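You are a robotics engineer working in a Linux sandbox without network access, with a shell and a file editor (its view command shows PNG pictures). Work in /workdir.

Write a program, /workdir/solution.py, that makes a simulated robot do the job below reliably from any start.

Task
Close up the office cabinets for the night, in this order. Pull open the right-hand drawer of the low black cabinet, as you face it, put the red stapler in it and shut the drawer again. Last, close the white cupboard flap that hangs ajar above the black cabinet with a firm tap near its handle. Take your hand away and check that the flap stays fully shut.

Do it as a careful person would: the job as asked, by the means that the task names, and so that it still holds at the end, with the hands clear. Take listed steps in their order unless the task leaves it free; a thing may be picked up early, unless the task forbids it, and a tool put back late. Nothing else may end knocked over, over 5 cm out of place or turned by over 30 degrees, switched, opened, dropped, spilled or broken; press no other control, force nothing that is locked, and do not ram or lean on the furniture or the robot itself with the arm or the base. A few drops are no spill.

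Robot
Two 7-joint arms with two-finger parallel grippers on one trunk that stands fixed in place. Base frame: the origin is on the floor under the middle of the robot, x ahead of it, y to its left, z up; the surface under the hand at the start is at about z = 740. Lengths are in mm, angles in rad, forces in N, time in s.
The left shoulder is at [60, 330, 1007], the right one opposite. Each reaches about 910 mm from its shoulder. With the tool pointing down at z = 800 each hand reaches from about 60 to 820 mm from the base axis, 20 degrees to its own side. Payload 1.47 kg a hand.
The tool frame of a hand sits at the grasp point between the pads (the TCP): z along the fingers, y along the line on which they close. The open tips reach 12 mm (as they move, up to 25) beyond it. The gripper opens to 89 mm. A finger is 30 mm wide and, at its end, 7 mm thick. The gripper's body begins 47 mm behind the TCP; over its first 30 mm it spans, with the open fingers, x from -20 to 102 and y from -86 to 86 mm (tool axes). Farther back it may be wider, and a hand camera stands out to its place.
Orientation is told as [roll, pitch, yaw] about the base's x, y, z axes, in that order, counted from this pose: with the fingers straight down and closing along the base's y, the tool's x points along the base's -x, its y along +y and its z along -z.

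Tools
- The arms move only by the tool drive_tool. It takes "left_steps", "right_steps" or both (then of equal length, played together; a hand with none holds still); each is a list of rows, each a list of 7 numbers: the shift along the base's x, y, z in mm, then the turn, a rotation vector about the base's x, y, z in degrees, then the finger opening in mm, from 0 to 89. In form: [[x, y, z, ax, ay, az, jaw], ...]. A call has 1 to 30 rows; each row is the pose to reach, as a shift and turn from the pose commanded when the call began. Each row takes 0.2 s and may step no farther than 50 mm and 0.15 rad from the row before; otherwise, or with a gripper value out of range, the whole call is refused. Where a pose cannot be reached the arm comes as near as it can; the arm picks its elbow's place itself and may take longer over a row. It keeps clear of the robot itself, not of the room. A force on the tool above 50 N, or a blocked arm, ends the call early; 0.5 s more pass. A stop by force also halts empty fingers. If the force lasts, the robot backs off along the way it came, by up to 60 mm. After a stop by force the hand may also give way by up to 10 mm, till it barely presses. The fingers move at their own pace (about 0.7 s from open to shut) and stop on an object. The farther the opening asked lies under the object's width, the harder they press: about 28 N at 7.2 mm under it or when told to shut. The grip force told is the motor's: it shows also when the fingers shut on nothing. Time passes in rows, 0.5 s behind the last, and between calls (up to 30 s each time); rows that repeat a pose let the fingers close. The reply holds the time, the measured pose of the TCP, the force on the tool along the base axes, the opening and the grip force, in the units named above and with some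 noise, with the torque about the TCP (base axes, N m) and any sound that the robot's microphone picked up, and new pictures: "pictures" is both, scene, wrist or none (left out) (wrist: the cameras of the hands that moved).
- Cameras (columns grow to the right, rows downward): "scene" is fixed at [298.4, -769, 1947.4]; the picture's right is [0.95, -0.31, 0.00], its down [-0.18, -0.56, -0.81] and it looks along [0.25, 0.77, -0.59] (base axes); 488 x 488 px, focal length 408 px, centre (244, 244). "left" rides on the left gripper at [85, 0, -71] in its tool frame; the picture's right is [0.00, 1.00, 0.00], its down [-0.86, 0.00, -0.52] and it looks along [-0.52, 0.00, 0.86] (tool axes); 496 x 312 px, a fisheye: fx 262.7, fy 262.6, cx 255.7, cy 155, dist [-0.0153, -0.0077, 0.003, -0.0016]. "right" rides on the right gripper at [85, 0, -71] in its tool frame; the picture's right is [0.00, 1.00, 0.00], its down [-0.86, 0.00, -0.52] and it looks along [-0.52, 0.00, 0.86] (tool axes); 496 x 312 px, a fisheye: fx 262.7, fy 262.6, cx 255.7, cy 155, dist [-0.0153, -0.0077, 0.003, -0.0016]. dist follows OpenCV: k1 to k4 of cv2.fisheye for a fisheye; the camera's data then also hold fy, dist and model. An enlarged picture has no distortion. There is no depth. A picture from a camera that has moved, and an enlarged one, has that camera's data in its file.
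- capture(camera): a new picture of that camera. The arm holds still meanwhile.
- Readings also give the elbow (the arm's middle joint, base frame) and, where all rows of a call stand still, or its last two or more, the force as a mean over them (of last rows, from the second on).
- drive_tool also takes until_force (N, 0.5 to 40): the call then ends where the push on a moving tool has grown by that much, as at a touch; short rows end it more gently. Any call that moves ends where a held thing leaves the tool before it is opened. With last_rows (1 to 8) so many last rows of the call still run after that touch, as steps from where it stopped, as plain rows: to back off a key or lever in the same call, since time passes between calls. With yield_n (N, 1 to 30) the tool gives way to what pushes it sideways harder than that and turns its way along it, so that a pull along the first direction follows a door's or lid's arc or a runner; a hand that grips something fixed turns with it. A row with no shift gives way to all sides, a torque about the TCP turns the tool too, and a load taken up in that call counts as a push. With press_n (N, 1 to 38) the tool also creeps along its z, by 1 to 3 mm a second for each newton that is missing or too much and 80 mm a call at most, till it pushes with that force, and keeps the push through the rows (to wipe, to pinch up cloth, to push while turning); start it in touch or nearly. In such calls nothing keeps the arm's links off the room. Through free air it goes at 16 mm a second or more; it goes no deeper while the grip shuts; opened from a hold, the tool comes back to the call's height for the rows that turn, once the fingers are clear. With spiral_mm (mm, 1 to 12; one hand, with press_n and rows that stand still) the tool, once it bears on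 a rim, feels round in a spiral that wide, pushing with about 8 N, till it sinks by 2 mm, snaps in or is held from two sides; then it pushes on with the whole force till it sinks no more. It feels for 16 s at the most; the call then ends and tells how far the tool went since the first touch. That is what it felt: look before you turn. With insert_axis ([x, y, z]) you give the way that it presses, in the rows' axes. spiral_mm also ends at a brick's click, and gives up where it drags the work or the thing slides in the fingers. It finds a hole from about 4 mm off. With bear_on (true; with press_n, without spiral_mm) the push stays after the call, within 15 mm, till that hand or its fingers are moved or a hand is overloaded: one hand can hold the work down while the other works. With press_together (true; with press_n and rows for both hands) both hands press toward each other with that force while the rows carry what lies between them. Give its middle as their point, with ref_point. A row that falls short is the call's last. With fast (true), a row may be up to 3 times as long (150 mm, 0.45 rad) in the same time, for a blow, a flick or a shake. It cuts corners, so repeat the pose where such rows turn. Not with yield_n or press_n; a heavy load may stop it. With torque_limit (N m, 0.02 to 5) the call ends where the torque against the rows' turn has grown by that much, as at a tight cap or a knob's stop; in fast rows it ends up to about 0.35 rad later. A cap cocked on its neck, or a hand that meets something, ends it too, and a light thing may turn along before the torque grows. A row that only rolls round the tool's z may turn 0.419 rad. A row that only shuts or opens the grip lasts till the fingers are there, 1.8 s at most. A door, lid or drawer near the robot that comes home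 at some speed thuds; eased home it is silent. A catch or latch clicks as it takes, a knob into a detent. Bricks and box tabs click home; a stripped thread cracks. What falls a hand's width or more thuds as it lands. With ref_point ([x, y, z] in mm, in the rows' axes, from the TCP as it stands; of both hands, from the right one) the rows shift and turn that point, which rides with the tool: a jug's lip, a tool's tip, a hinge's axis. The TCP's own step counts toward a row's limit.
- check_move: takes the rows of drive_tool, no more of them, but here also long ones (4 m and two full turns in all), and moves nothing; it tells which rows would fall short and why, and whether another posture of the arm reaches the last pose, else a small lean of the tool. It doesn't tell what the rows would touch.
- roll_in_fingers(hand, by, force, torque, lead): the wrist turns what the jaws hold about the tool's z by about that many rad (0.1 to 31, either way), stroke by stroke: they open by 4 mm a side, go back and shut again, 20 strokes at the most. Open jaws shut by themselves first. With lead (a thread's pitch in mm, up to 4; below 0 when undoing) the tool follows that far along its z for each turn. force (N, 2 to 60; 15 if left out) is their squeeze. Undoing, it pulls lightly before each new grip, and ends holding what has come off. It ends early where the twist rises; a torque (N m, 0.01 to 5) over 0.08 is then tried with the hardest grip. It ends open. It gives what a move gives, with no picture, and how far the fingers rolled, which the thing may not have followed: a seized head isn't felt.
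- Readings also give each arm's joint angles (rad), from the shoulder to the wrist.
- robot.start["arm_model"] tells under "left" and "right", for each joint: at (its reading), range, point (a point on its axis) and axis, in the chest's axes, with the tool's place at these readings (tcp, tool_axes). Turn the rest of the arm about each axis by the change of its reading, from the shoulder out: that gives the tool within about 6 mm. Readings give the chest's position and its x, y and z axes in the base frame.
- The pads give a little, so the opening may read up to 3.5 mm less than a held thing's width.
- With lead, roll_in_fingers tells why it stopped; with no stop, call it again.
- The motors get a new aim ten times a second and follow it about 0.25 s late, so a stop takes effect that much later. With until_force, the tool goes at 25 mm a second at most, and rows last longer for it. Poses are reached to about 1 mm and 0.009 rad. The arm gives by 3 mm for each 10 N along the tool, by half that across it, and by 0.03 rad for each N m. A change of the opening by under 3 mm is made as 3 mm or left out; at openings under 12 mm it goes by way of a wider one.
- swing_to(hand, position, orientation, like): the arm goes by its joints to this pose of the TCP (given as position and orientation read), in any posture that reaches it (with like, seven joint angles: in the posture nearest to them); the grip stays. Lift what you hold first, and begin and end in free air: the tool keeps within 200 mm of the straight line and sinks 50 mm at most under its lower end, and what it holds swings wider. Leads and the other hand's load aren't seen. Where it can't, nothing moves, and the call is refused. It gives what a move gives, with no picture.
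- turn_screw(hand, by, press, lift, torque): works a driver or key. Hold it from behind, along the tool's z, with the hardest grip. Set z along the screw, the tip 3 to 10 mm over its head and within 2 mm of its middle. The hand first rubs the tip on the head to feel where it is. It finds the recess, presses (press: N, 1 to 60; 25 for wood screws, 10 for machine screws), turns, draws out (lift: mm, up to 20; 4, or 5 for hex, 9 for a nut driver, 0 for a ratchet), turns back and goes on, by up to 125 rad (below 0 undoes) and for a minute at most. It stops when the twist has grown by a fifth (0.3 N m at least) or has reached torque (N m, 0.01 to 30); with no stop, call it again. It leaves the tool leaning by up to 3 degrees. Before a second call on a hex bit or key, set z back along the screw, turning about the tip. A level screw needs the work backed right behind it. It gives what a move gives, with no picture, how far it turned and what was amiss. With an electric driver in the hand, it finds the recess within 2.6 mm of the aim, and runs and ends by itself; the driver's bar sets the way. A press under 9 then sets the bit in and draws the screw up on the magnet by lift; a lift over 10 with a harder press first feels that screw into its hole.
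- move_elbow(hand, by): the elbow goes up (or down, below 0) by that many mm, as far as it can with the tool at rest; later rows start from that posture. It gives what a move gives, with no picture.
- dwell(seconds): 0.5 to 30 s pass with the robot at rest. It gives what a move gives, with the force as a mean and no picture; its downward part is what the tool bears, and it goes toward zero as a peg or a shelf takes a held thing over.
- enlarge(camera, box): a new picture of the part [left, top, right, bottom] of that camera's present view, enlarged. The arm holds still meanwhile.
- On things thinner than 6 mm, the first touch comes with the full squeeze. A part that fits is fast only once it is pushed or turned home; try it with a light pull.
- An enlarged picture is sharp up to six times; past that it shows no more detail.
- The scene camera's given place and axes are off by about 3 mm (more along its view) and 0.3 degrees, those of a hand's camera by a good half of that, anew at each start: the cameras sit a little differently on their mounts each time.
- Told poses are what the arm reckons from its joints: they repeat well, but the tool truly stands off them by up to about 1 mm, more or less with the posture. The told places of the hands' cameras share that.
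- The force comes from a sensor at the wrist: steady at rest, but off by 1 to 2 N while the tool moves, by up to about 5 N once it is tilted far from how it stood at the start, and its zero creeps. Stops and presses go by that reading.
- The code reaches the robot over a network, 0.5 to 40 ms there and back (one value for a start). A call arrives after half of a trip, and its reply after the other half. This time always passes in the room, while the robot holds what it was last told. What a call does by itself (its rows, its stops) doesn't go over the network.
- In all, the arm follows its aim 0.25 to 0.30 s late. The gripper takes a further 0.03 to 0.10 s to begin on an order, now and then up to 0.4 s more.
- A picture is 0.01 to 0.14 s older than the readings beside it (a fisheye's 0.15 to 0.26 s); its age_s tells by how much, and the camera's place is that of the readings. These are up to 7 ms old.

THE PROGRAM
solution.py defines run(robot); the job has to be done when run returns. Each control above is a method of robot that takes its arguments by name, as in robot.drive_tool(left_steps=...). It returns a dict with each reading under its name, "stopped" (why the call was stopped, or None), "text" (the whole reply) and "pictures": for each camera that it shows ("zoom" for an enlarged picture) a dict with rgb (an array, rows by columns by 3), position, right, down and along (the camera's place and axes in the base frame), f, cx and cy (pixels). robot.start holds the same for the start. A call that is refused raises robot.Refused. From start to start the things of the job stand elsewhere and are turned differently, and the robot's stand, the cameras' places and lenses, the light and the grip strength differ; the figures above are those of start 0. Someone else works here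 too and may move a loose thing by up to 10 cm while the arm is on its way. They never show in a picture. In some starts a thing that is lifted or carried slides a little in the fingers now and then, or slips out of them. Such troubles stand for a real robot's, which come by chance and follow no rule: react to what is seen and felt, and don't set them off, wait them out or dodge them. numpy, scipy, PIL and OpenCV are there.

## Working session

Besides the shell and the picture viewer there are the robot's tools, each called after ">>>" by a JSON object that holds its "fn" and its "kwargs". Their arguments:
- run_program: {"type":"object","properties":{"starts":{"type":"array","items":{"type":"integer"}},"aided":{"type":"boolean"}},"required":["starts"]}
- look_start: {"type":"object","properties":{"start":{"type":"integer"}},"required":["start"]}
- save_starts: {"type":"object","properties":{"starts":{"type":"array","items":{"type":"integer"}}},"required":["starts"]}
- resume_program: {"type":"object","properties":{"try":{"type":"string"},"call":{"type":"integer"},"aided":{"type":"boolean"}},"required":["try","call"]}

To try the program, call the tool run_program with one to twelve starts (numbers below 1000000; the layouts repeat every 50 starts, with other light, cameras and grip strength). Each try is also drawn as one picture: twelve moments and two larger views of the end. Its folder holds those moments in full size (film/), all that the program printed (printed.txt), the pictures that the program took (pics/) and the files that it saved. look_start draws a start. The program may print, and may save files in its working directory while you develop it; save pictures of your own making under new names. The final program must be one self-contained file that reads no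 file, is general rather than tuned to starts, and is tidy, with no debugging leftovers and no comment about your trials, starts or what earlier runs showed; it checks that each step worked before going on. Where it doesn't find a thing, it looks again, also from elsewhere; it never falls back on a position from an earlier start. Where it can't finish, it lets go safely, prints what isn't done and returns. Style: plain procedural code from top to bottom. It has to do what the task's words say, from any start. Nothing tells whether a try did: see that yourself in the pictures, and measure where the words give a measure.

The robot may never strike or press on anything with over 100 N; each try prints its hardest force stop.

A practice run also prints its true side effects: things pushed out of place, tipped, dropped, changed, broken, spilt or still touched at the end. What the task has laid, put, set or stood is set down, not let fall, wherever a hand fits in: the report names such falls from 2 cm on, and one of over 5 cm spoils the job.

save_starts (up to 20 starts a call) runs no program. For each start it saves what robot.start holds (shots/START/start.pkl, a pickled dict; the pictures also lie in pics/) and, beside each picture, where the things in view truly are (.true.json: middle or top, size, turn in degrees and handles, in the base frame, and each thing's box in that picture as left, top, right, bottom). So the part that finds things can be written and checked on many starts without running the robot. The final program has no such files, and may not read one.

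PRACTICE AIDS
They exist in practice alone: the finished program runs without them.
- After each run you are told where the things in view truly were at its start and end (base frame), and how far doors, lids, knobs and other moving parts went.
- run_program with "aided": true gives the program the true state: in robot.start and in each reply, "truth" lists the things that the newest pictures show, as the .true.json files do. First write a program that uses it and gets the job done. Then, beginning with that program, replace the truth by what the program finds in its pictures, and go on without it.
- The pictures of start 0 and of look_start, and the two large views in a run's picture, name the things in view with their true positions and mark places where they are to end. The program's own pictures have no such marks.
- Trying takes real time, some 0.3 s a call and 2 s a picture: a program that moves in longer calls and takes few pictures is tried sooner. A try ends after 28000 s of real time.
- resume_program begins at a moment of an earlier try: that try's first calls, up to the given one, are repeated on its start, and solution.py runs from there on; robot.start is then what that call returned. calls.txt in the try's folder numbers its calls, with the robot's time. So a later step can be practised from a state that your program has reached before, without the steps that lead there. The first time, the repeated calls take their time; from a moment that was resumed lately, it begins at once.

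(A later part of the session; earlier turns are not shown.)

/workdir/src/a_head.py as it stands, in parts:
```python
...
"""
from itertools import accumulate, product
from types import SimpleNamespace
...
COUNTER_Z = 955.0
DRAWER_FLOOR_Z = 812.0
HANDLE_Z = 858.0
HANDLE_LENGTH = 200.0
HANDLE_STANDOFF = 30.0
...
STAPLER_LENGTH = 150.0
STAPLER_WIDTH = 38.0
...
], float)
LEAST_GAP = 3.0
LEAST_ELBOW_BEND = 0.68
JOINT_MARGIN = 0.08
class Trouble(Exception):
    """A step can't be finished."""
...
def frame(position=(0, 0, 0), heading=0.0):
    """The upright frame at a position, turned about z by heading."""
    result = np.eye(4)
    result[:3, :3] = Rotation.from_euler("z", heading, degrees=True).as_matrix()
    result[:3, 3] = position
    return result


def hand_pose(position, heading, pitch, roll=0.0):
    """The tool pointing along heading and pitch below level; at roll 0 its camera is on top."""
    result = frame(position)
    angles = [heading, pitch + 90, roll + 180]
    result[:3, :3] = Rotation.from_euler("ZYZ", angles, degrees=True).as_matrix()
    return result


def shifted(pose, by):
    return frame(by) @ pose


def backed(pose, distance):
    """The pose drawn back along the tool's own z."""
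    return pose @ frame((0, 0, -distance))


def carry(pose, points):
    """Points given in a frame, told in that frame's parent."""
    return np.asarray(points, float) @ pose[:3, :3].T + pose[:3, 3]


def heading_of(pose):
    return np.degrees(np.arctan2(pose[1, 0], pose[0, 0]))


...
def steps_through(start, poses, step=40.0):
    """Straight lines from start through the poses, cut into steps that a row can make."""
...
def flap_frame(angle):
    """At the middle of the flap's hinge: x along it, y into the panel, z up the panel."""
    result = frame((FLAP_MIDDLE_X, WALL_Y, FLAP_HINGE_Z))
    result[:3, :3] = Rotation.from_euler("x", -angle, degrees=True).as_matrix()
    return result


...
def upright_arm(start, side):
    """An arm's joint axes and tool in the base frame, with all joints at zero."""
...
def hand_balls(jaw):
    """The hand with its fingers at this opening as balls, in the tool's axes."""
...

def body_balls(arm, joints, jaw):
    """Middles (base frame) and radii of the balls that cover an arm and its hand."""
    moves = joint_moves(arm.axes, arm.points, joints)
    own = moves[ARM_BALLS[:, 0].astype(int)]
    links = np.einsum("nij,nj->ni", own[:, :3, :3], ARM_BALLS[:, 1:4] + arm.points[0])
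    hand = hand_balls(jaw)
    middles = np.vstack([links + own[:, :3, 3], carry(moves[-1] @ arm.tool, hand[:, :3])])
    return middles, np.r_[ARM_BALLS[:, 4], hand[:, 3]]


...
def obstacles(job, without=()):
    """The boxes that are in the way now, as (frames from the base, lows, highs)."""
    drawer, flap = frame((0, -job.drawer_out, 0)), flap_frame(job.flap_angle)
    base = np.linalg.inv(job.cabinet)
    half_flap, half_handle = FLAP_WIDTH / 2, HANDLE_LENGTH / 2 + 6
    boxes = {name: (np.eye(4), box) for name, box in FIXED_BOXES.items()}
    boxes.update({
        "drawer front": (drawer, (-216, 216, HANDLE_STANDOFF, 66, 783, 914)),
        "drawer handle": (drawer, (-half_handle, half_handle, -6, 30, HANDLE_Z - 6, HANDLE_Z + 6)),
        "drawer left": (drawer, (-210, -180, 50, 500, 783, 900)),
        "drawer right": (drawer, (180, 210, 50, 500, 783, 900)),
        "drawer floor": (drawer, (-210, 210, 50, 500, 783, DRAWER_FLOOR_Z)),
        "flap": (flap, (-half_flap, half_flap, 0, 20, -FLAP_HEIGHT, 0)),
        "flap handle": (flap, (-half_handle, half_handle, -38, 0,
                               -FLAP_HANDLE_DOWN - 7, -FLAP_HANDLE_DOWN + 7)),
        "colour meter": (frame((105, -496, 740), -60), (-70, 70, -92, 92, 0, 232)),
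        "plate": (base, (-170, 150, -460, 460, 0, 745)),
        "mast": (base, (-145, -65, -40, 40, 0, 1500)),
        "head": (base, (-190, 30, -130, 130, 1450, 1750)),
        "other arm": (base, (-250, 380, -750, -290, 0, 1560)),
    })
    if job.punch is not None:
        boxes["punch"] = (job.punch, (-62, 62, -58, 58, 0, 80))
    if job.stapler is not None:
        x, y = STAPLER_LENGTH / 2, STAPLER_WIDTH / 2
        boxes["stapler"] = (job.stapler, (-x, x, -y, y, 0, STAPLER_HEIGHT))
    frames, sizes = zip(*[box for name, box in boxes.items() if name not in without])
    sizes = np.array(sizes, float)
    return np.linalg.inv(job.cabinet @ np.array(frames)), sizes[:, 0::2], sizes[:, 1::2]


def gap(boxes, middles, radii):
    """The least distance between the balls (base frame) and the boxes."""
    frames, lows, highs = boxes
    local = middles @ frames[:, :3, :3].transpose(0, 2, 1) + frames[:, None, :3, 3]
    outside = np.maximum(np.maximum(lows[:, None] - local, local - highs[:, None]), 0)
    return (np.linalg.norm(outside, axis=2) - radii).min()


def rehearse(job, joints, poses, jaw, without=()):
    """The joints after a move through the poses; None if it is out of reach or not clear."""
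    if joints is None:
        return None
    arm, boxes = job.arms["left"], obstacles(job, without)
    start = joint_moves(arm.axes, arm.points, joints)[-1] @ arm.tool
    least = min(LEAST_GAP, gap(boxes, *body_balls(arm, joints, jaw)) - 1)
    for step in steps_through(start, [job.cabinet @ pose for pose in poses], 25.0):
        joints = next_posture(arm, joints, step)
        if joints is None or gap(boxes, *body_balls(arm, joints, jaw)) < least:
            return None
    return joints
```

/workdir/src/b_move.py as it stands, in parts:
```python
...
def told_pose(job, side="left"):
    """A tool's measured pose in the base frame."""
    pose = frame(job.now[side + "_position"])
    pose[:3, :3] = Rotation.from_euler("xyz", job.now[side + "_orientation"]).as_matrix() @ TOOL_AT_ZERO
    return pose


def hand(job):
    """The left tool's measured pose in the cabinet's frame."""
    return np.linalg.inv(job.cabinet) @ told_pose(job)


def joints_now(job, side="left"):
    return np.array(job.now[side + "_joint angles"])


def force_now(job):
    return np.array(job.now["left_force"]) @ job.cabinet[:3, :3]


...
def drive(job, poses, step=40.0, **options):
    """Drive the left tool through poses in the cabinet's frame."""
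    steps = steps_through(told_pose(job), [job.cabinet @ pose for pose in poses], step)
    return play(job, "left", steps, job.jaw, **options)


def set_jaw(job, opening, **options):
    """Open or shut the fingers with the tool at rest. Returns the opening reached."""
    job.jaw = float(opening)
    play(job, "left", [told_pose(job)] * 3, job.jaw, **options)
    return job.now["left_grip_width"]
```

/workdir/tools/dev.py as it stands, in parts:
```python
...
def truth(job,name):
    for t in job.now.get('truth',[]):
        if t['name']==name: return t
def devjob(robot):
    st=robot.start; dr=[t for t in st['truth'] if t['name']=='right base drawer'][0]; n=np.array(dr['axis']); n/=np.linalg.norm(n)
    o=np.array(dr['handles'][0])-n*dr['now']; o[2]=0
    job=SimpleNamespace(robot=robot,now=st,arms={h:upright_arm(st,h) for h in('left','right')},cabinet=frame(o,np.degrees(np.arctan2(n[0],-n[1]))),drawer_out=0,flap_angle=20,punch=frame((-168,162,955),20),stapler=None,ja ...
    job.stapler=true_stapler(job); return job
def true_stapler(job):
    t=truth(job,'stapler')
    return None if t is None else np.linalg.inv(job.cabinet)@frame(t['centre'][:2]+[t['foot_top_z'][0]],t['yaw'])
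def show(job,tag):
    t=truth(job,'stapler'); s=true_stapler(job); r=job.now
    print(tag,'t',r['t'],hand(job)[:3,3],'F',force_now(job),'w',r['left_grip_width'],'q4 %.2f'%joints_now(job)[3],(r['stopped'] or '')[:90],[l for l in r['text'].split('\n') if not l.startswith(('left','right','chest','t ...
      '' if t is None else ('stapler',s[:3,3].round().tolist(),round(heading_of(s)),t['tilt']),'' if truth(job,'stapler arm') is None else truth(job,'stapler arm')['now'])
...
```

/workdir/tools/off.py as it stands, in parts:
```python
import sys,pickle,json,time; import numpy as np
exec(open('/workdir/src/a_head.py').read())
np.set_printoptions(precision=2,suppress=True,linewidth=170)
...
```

View /workdir/tmp/m.png

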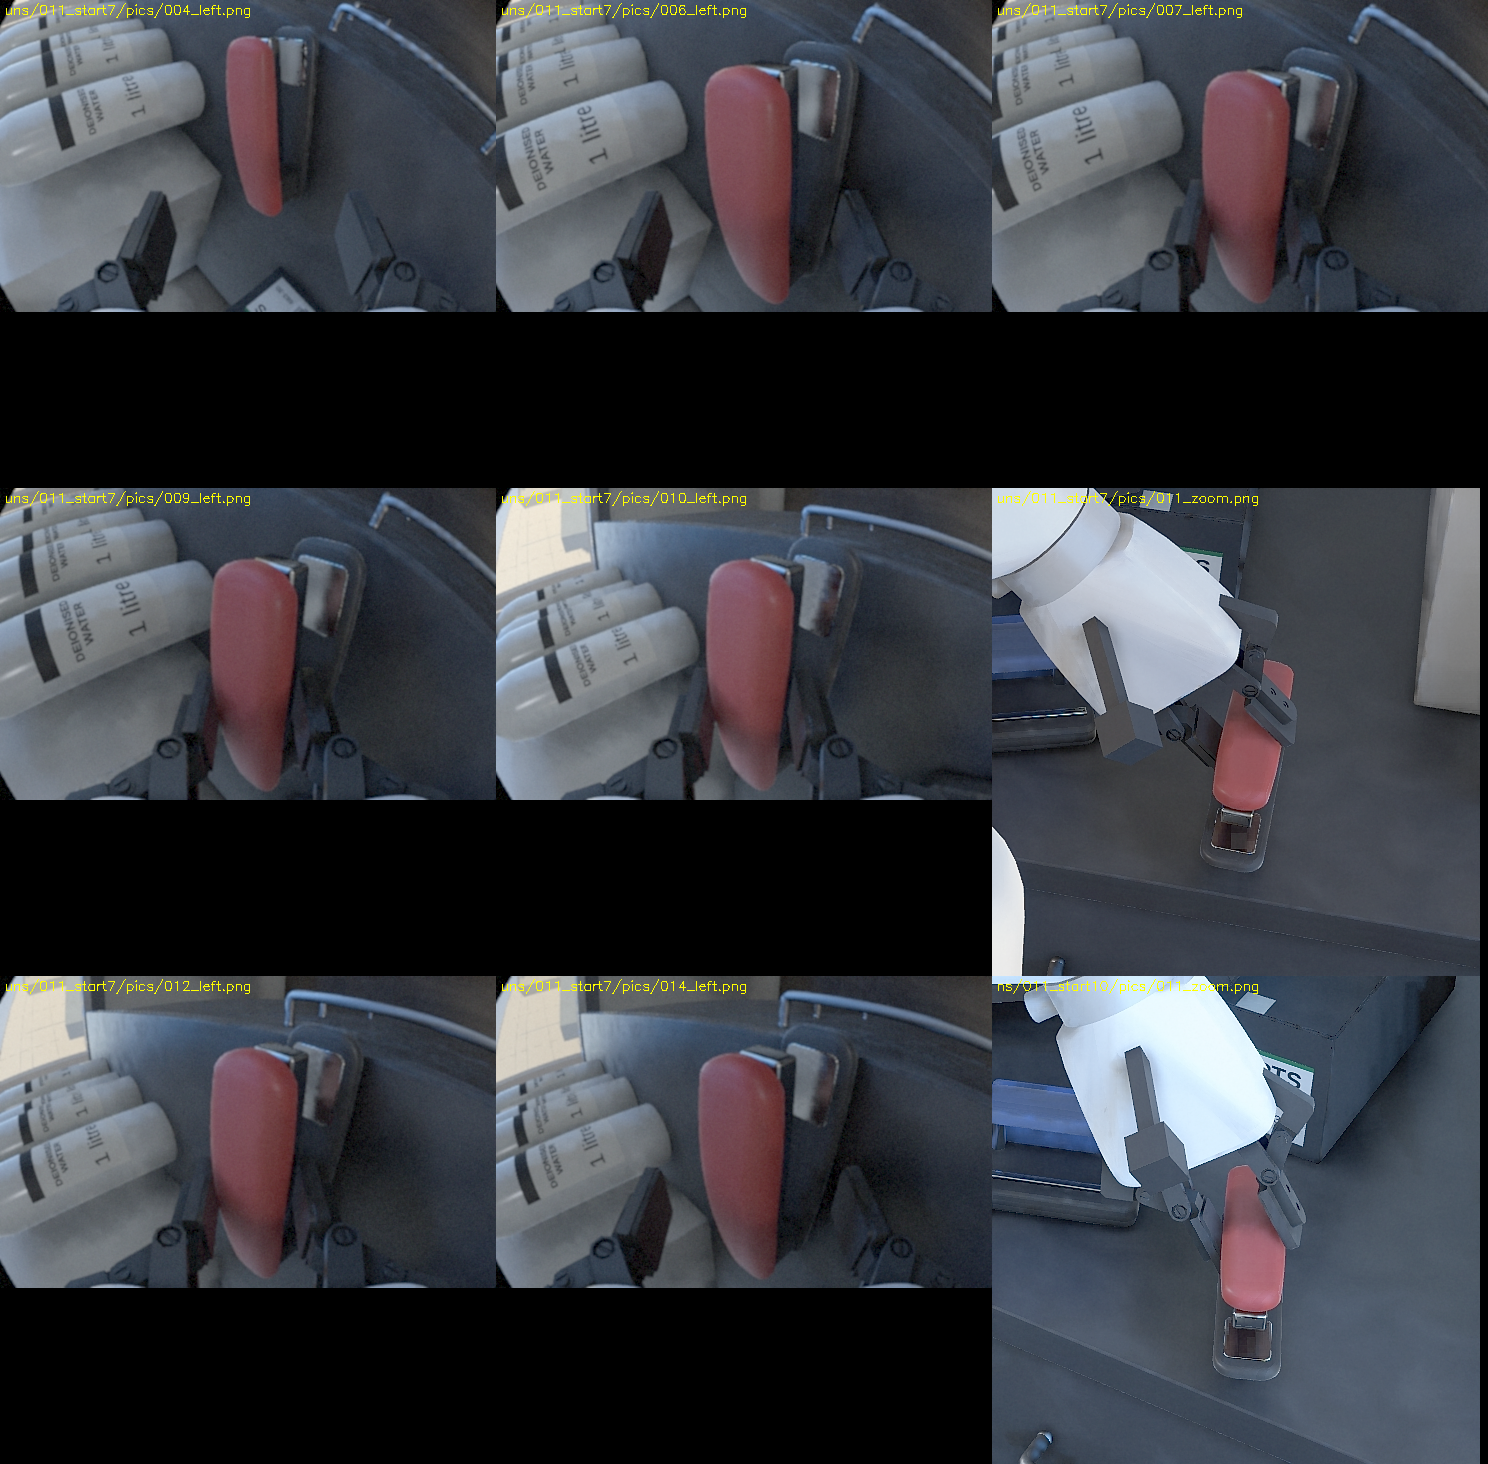

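```bash
cd /workdir; python3 - <<'E'
s=open('src/a_head.py').read()
s=s.replace('''        "other arm": (base, (-250, 380, -750, -290, 0, 1560)),\n''','''        "other arm": (base, np.ravel([other.min(0) - 60, other.max(0) + 60], "F")),\n''')
s=s.replace('''    half_flap, half_handle =''','''    other = body_balls(job.arms["right"], job.now["right_joint angles"], 89)[0]\n    half_flap, half_handle =''')
s=s.replace('''        boxes["punch"] = (job.punch, (-62, 62, -58, 58, 0, 80))\n''','''        boxes["punch"] = (job.punch, (-60, 60, -55, 55, 0, 55))\n        boxes["punch lever"] = (job.punch, (-58, 58, -48, 5, 0, 82))\n''')
s=s.replace('''def body_balls(arm, joints, jaw):
    """Middles (base frame) and radii of the balls that cover an arm and its hand."""''','''def body_balls(arm, joints, jaw, load=NO_LOAD):
    """Middles (base frame) and radii of the balls that cover an arm, its hand and its load."""''')
s=s.replace('''    hand = hand_balls(jaw)\n''','''    hand = np.vstack([hand_balls(jaw), load])\n''')
s=s.replace('''LEAST_GAP = 3.0\n''','''NO_LOAD = np.zeros((0, 4))\nLEAST_GAP = 3.0\n''')
s=s.replace('''def rehearse(job, joints, poses, jaw, without=()):''','''def rehearse(job, joints, poses, jaw, without=(), load=NO_LOAD):''')
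s=s.replace('''body_balls(arm, joints, jaw))''','''body_balls(arm, joints, jaw, load))''')
open('src/a_head.py','w').write(s)
E
cat >> src/b_move.py <<'E'


def supposing(job, **changes):
    """A copy of what is known, with changes, to plan a later move in."""
    return SimpleNamespace(**{**vars(job), **changes})


def ways_to(job, goal):
    """Lists of poses that end at goal, the plainest first."""
    here = hand(job)
    up = [shifted(pose, (0, 0, max(0.0, OVERVIEW[2, 3] - 50 - pose[2, 3]))) for pose in (here, goal)]
    yield [goal]
    yield [up[0], goal]
    yield [*up, goal]
    yield [up[0], OVERVIEW, goal]
    steps = steps_through(here, [goal], 10.0)
    chance = np.random.default_rng(0)
    for roll in (0, 180) * 20:
        middle = shifted(steps[len(steps) // 2], chance.normal((0, -30, 30), 70))
        yield [middle @ frame(heading=roll), goal]


def plan_way(job, goal, jaw, tries=None):
    """A clear way through free air to goal and the joints at its end, or (None, None)."""
    for way in islice(ways_to(job, goal), tries):
        joints = rehearse(job, joints_now(job), way, jaw)
        if joints is not None:
            return way, joints
    return None, None


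def follow(job, way, jaw=None):
    """Drive along a planned way through free air and make sure that the tool got there."""
    job.jaw = job.jaw if jaw is None else float(jaw)
    stopped = drive(job, way)
    if stopped or np.linalg.norm(hand(job)[:3, 3] - way[-1][:3, 3]) > 6:
        raise Trouble("the arm did not get to its place" + (f": {stopped}" if stopped else ""))


def travel(job, goals, jaw=89.0):
    """Go to the first of the goals that has a clear way."""
    for goal in goals:
        way, _ = plan_way(job, goal, max(jaw, job.jaw))
        if way:
            return follow(job, way, jaw)
    raise Trouble("there is no clear way for the arm")


def park_right_arm(job):
    """Turn the right arm outward about its shoulder, out of the way and out of the view."""
    shoulder, pose = job.arms["right"].points[0], told_pose(job, "right")
    arc = [frame(shoulder, -turn) @ shifted(pose, -shoulder) for turn in (25, 50)]
    play(job, "right", steps_through(pose, arc), 89.0, pictures="scene")
E
sed -i 's/from itertools import accumulate, product/from itertools import accumulate, islice, product/' src/a_head.py
cat > src/d_steps.py <<'E'


# ---------------------------------------------------------------- the drawer

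DRAWER_PARTS = ("drawer front", "drawer handle", "drawer left", "drawer right", "drawer floor")
DRAWER_OPEN = 300.0
HANDLE_JAW = 38.0


def plan_pull(job):
    """A way to the drawer's handle and a grip on it from which the drawer can be pulled."""
    opened = supposing(job, drawer_out=DRAWER_OPEN)
    for pitch, heading, x in product((20, 30, 10), (70, 60, 80, 50), (-50, -70, 0)):
        grip = backed(hand_pose((x, -job.drawer_out, HANDLE_Z), heading, pitch, 90), 9)
        pulled = shifted(grip, (0, job.drawer_out - DRAWER_OPEN, 0))
        way, joints = plan_way(job, backed(grip, 90), HANDLE_JAW, tries=4)
        joints = rehearse(job, joints, [grip, pulled], HANDLE_JAW, DRAWER_PARTS)
        if rehearse(opened, joints, off_the_drawer(pulled), HANDLE_JAW) is not None:
            return way, grip
    raise Trouble("the drawer's handle is out of reach")


def off_the_drawer(pose):
    """The way back from the drawer's front and up over it."""
    back = shifted(backed(pose, 35), (0, 0, 5))
    return [back, shifted(back, (-40, 0, 60)), shifted(back, (-60, 0, 160))]


def open_drawer(job):
    for _ in range(3):
        way, grip = plan_pull(job)
        follow(job, way, HANDLE_JAW)
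        grip = shifted(grip, handle_offset(job))
        drive(job, [backed(grip, 35)])
        drive(job, [grip], until_force=8)
        if 5 < set_jaw(job, 0, yield_n=4) < 16:
            drive(job, [shifted(hand(job), (0, job.drawer_out - DRAWER_OPEN, 0))], 15.0, until_force=25)
            job.drawer_out += grip[1, 3] - hand(job)[1, 3]
        set_jaw(job, HANDLE_JAW)
        follow(job, off_the_drawer(hand(job)))
        measure_drawer(job)
        if job.drawer_out > DRAWER_OPEN - 25:
            return
    raise Trouble("the drawer did not open")


def plan_push(job):
    """A way to the drawer's front, and where the shut fingers touch it beside the handle."""
    shut = supposing(job, drawer_out=0.0)
    for pitch, heading in product((25, 35, 15), (70, 80, 60, 50)):
        tip = (-HANDLE_LENGTH / 2 - 50, HANDLE_STANDOFF, HANDLE_Z - 5)
        home = backed(hand_pose(tip, heading, pitch), 31)
        way, joints = plan_way(job, shifted(home, (0, -job.drawer_out - 25, 0)), job.jaw, tries=4)
        if rehearse(shut, joints, [home], 0, DRAWER_PARTS + ("fronts",)) is not None:
            return way, home
    raise Trouble("the drawer's front is out of reach")


def shut_drawer(job):
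    for _ in range(3):
        way, home = plan_push(job)
        follow(job, way, 0)
        drive(job, [shifted(home, (0, 12, 0))], 15.0, until_force=12)
        job.drawer_out = max(0.0, home[1, 3] - hand(job)[1, 3])
        follow(job, [shifted(hand(job), (0, -70, 0))])
        measure_drawer(job)
        if job.drawer_out < 3:
            return
    raise Trouble("the drawer did not shut")


# ---------------------------------------------------------------- the stapler

STAPLER_JAW = 80.0
CARRY_HEIGHT = 22.0
RED_ARM_MIDDLE = np.array([0.0, 0.0, 47.0])
RED_ARM_AXIS = np.array([0.993, 0.0, -0.12])


def within_reach(job, pose):
    """Whether the wrist can be near enough to the shoulder for this pose."""
    wrist = job.cabinet @ backed(pose, 247)
    offset = wrist[:3, 3] - job.arms["left"].points[0]
    along = offset @ wrist[:3, 2]
    return np.hypot(along, np.sqrt(offset @ offset - along ** 2) - 76) < 641


def hand_clear(job, boxes, pose, balls):
    return gap(boxes, carry(job.cabinet @ pose, balls[:, :3]), balls[:, 3]) > LEAST_GAP


def stapler_grips(job):
    """Grips on the stapler's red arm that the hand fits into, the best first.

    The pads always lie along the stapler. To reach far, the hand leans over, so that
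    they pinch the arm from corner to corner.
    """
    axis = job.stapler[:3, :3] @ RED_ARM_AXIS
    boxes, balls, grips = obstacles(job, ("stapler",)), hand_balls(STAPLER_JAW), []
    for heading, pitch, offset in product(range(-40, 121, 10), (85, 72, 62, 54, 48, 43, 38, 33, 28),
                                          (0, -15, 15, -30, 30, -45, 45)):
        grip = hand_pose(carry(job.stapler, RED_ARM_MIDDLE + offset * RED_ARM_AXIS), heading, pitch)
        across = np.cross(grip[:3, 2], axis)
        across *= np.copysign(1 / np.linalg.norm(across), across @ grip[:3, 1])
        twist = np.degrees(np.arccos(min(1.0, across @ grip[:3, 1])))
        lean = np.degrees(np.arcsin(abs(across[2])))
        grip[:3, :2] = np.column_stack([np.cross(across, grip[:3, 2]), across])
        grip = backed(grip, min(10.0, lean / 3))
        if lean < 52 and within_reach(job, shifted(grip, (0, 0, CARRY_HEIGHT))):
            cost = lean ** 2 / 30 + abs(offset) + max(0, 60 - pitch) + twist / 6 + abs(heading - 35) / 10
            grips.append((cost, grip))
    grips.sort(key=lambda entry: entry[0])
    return (grip for _, grip in grips if hand_clear(job, boxes, grip, balls))


def stapler_balls(hold):
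    """The stapler as balls in the tool's axes; hold is the tool's pose in the stapler's frame."""
    middles = list(product(np.linspace(-58, 58, 6), [0], (24, 42)))
    return np.c_[carry(np.linalg.inv(hold), middles), np.full(len(middles), 24)]


def plan_carry(job, joints, grip):
    """The poses that take the gripped stapler to the drawer's floor, or None."""
    hold = np.linalg.inv(job.stapler) @ grip
    load, balls = stapler_balls(hold), hand_balls(STAPLER_JAW)
    boxes = obstacles(job, ("stapler",))
    lifted = shifted(grip, (0, 0, CARRY_HEIGHT))
    joints = rehearse(job, joints, [lifted], STAPLER_WIDTH, ("stapler",))
    middle = (70 - job.drawer_out + 15) / 2
    spots = product((0, -40, 40, -80, 80), (0, -20, 20, -40), range(-90, 91, 15))
    for x, y, turn in sorted(spots, key=lambda s: abs(s[0]) + 2 * abs(s[1]) + abs(s[2])):
        spot = frame((x, middle + y, DRAWER_FLOOR_Z), heading_of(job.stapler) + turn)
        down = spot @ hold
        if not (within_reach(job, down) and hand_clear(job, boxes, down, balls + (0, 0, 0, 6))
                and hand_clear(job, boxes, shifted(down, (0, 0, 60)), load + (0, 0, 0, 20))
                and hand_clear(job, boxes, shifted(down, (0, 0, 110)), load + (0, 0, 0, 20))):
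            continue
        over = shifted(down, (0, 0, lifted[2, 3] - down[2, 3]))
        way = [over, shifted(down, (0, 0, 25))]
        there = rehearse(job, joints, way, STAPLER_WIDTH, ("stapler",), load)
        if rehearse(job, there, [down, *off_the_stapler(down)], STAPLER_JAW, ("stapler",)) is not None:
            return [lifted, *way, down]
    return None


def off_the_stapler(grip):
    """The way back from a grip on the stapler."""
    back = shifted(backed(grip, 50), (0, 0, 15))
    return [back, shifted(back, (0, 0, 60))]


def plan_stapler(job):
    """A way to the stapler, a grip on it and the poses that carry it into the drawer."""
    for grip in islice(stapler_grips(job), 60):
        ready = shifted(backed(grip, 70), (0, 0, 20))
        way, joints = plan_way(job, ready, STAPLER_JAW, tries=3)
        joints = rehearse(job, joints, [backed(grip, 35), grip], STAPLER_JAW, ("stapler",))
        carrying = joints is not None and plan_carry(job, joints, grip)
        if carrying:
            return way, grip, carrying
    raise Trouble("the stapler is out of reach")


def holding(job):
    return 25 < job.now["left_grip_width"] < 55


def stapler_stayed(job):
    """Look at the stapler from where the hand is; False if it is no longer where it was."""
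    before = job.stapler
    seen = see_stapler(job)
    if seen is None:
        return False
    job.stapler = seen
    ends = [(-STAPLER_LENGTH / 2, 0, 0), (STAPLER_LENGTH / 2, 0, 0)]
    return np.linalg.norm(carry(seen, ends) - carry(before, ends), axis=1).max() < 8


def move_stapler(job):
    """One go at taking the stapler and setting it down in the drawer. True if it was set down."""
    way, grip, carrying = plan_stapler(job)
    hold = np.linalg.inv(job.stapler) @ grip
    follow(job, way, STAPLER_JAW)
    if not stapler_stayed(job):
        return False
    grip = job.stapler @ hold
    drive(job, [backed(grip, 35)])
    touched = drive(job, [grip], until_force=4)
    set_down = False
    if not touched:
        set_jaw(job, 0)
        for pose in carrying[:-1]:
            if not holding(job) or drive(job, [pose], 25.0):
                break
        else:
            drive(job, [shifted(carrying[-1], (0, 0, -10))], 10.0, until_force=4)
            set_down = holding(job)
    set_jaw(job, STAPLER_JAW)
    job.stapler = None
    follow(job, off_the_stapler(hand(job)))
    return set_down


def stapler_in_drawer(job):
    return job.stapler[2, 3] < COUNTER_Z - 50


def put_stapler_away(job):
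    find_stapler(job)
    for _ in range(8):
        set_down = move_stapler(job)
        find_stapler(job)
        if set_down and stapler_in_drawer(job):
            job.stapler = None
            return
    raise Trouble("the stapler could not be set down in the drawer")


# ---------------------------------------------------------------- the flap

TAP_DOWN = 300.0
FLAP_PARTS = ("flap", "flap handle", "cupboards")


def plan_tap(job, follow_through):
    """A way to the flap, and the stroke that ends just past the shut flap above its handle."""
    for heading, pitch, x in product((80, 70, 60), (0, -8), (-15, -45)):
        first, last = (carry(flap_frame(angle), (x, 0, -TAP_DOWN)) for angle in (job.flap_angle, 0))
        direction = flap_frame(job.flap_angle / 2)[:3, 1]
        pose = hand_pose((0, 0, 0), heading, pitch)
        corners = carry(pose, list(product((-15, 15), (-7, 7), [25])))
        pose = shifted(pose, (0, -corners[:, 1].max(), 0))
        ready = shifted(pose, first - 35 * direction)
        end = shifted(pose, last + follow_through * direction)
        way, joints = plan_way(job, ready, job.jaw, tries=10)
        if rehearse(job, joints, [end], 0, FLAP_PARTS) is not None:
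            return way, end
    raise Trouble("the flap is out of reach")


def tap_flap_shut(job):
    measure_flap(job)
    for follow_through in (18.0, 23.0, 28.0):
        way, end = plan_tap(job, follow_through)
        follow(job, way, 0)
        ready = told_pose(job)
        stroke = steps_through(ready, [job.cabinet @ end], 90.0)
        if play(job, "left", [*stroke, stroke[-1], *stroke[-2::-1], ready], 0.0, fast=True):
            follow(job, way[-1:])
        job.now = job.robot.dwell(seconds=2)
        measure_flap(job)
        if job.flap_angle < 0.5:
            return
    raise Trouble("the flap does not stay shut")


# ---------------------------------------------------------------- the job

def run(robot):
    arms = {side: upright_arm(robot.start, side) for side in ("left", "right")}
    job = SimpleNamespace(robot=robot, now=robot.start, arms=arms, jaw=89.0, cabinet=None,
                          drawer_out=0.0, flap_angle=20.0, stapler=None, punch=None)
    park_right_arm(job)
    find_cabinet(job)
    open_drawer(job)
    put_stapler_away(job)
    shut_drawer(job)
    tap_flap_shut(job)
E
cat > src/c_aided.py <<'E'

OVERVIEW = hand_pose((-110, -110, 1150), 45, 38)
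DATA=[]
def grab(job,tag,box=None,cam='left'):
    if box is None: r=job.robot.capture(camera=cam); pic=r['pictures'][cam]
    else: r=job.robot.enlarge(camera=cam,box=box); pic=r['pictures']['zoom']
    job.now={**job.now,'truth':r['truth']}
    DATA.append(dict(tag=tag,pic=pic,truth=r['truth'],cabinet=job.cabinet,now={k:v for k,v in job.now.items() if k not in('pictures','arm_model')})); pickle.dump(DATA,open('data.pkl','wb'))
    show(job,tag)
def find_cabinet(job):
    j=devjob(job.robot); job.cabinet,job.punch,job.stapler=j.cabinet,j.punch,j.stapler
    DATA.append(dict(tag='scene',pic=job.now['pictures']['scene'],truth=job.now['truth'],cabinet=job.cabinet,now={k:v for k,v in job.now.items() if k not in('pictures','arm_model')}))
    travel(job,[OVERVIEW]); grab(job,'over'); grab(job,'overzoom',[130,20,400,290])
def handle_offset(job):
    grab(job,'prehandle'); return (0,0,0)
def measure_drawer(job):
    show(job,'off'); travel(job,[hand_pose((-110,-110-job.drawer_out*0.55,1130),45,42)]); grab(job,'drawer'); job.drawer_out=truth(job,'right base drawer')['now']; print('drawer',job.drawer_out)
def see_stapler(job):
    grab(job,'see'); return true_stapler(job)
def find_stapler(job):
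    travel(job,[OVERVIEW]); grab(job,'find'); job.stapler=true_stapler(job)
def measure_flap(job):
    travel(job,[hand_pose((x,-30,1490),h,0) for x,h in((-400,80),(-330,80),(-300,70))],0); grab(job,'flap'); job.flap_angle=truth(job,'right cupboard flap')['now']; print('flap',job.flap_angle)
E
cat > tools/trace.py <<'E'
_play=play
def play(job,side,steps,jaw,**o):
    s=_play(job,side,steps,jaw,**o)
    if job.cabinet is not None and side=='left':
        r=job.now; e=np.linalg.norm(told_pose(job)[:3,3]-steps[-1][:3,3])
        print('   play t%.0f n%d'%(r['t'],len(steps)),hand(job)[:3,3].round(),'miss %.0f'%e,'F',force_now(job).round(),'w',r['left_grip_width'],'q',joints_now(job).round(1),o or '',(s or '')[:100],[l for l in r['text'].split('\n') if not l.startswith(('left','right','chest','t:','pictures','stopped'))] or '')
    return s
E
cat src/a_head.py src/b_move.py tools/dev.py src/c_aided.py src/d_steps.py tools/trace.py > solution.py
```

```text
(no output)
```

>>> {"fn": "run_program", "kwargs": {"starts": [0], "aided": true}}

```text
start 0: the program crashed; ended at 6 s after 2 calls; force stops 0; side effects: none; picture: runs/012_start0/film.png
truly, at the start (base frame, mm): right base drawer middle [864.0, 174.0, 841.0], slid to 0.0 (shut 0.0, open 374.0); stapler middle [824.0, 18.0, 971.0], turned 133.0 degrees; right cupboard flap middle [687.0, 285.0, 1580.0], turned to 20.0 degrees (shut 0.0, open 85.0); price list middle [544.0, 375.0, 959.0], turned 39.0 degrees; colour meter middle [442.0, -397.0, 855.0], turned -105.0 degrees; service log middle [283.0, 636.0, 961.0], turned 45.0 degrees; hole punch lever middle [710.0, 252.0, 1013.0], turned to -0.0 degrees (shut 0.0, open 16.0)
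truly, at the end (base frame, mm): right base drawer middle [864.0, 174.0, 841.0], slid to 0.0 (shut 0.0, open 374.0); stapler middle [824.0, 18.0, 971.0], turned 133.0 degrees; right cupboard flap middle [687.0, 285.0, 1580.0], turned to 20.0 degrees (shut 0.0, open 85.0); price list middle [544.0, 375.0, 959.0], turned 39.0 degrees; hole punch lever middle [710.0, 252.0, 1013.0], turned to -0.0 degrees (shut 0.0, open 16.0); hole punch middle [714.0, 262.0, 974.0], turned -25.0 degrees; mains cable spool middle [417.0, -785.0, 925.0], turned -135.0 degrees
truly, parts that move: right base drawer slides from 0 (shut) to 374 (open) mm: 0 at the start, 0 to 0 on the way, 0 at the end; right cupboard flap turns from 0 (shut) to 85 (open) degrees: 20 at the start, 20 to 20 on the way, 20 at the end; hole punch lever turns from 0 (shut) to 16 (open) degrees: -0 at the start, -0 to -0 on the way, -0 at the end
   play t6 n24 [-337.  -82. 1197.] miss 233 F [ 0. -0. -0.] w 88.8 q [ 2.7 -1.1 -0.7  1.6 -1.4  2.7 -3.1]   
Traceback (most recent call last):
  File "solution.py", line 674, in run
    find_cabinet(job)
    ~~~~~~~~~~~~^^^^^
  File "solution.py", line 400, in find_cabinet
    travel(job,[OVERVIEW]); grab(job,'over'); grab(job,'overzoom',[130,20,400,290])
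    ~~~~~~^^^^^^^^^^^^^^^^
  File "solution.py", line 355, in travel
    return follow(job, way, jaw)
  File "solution.py", line 347, in follow
    raise Trouble("the arm did not get to its place" + (f": {stopped}" if stopped else ""))
<run_path>.Trouble: the arm did not get to its place
```

```bash
cd /workdir; cut -c1-220 runs/012_start0/printed.txt
```

```text
   play t6 n24 [-337.  -82. 1197.] miss 233 F [ 0. -0. -0.] w 88.8 q [ 2.7 -1.1 -0.7  1.6 -1.4  2.7 -3.1]   
Traceback (most recent call last):
  File "solution.py", line 674, in run
    find_cabinet(job)
    ~~~~~~~~~~~~^^^^^
  File "solution.py", line 400, in find_cabinet
    travel(job,[OVERVIEW]); grab(job,'over'); grab(job,'overzoom',[130,20,400,290])
    ~~~~~~^^^^^^^^^^^^^^^^
  File "solution.py", line 355, in travel
    return follow(job, way, jaw)
  File "solution.py", line 347, in follow
    raise Trouble("the arm did not get to its place" + (f": {stopped}" if stopped else ""))
<run_path>.Trouble: the arm did not get to its place
```

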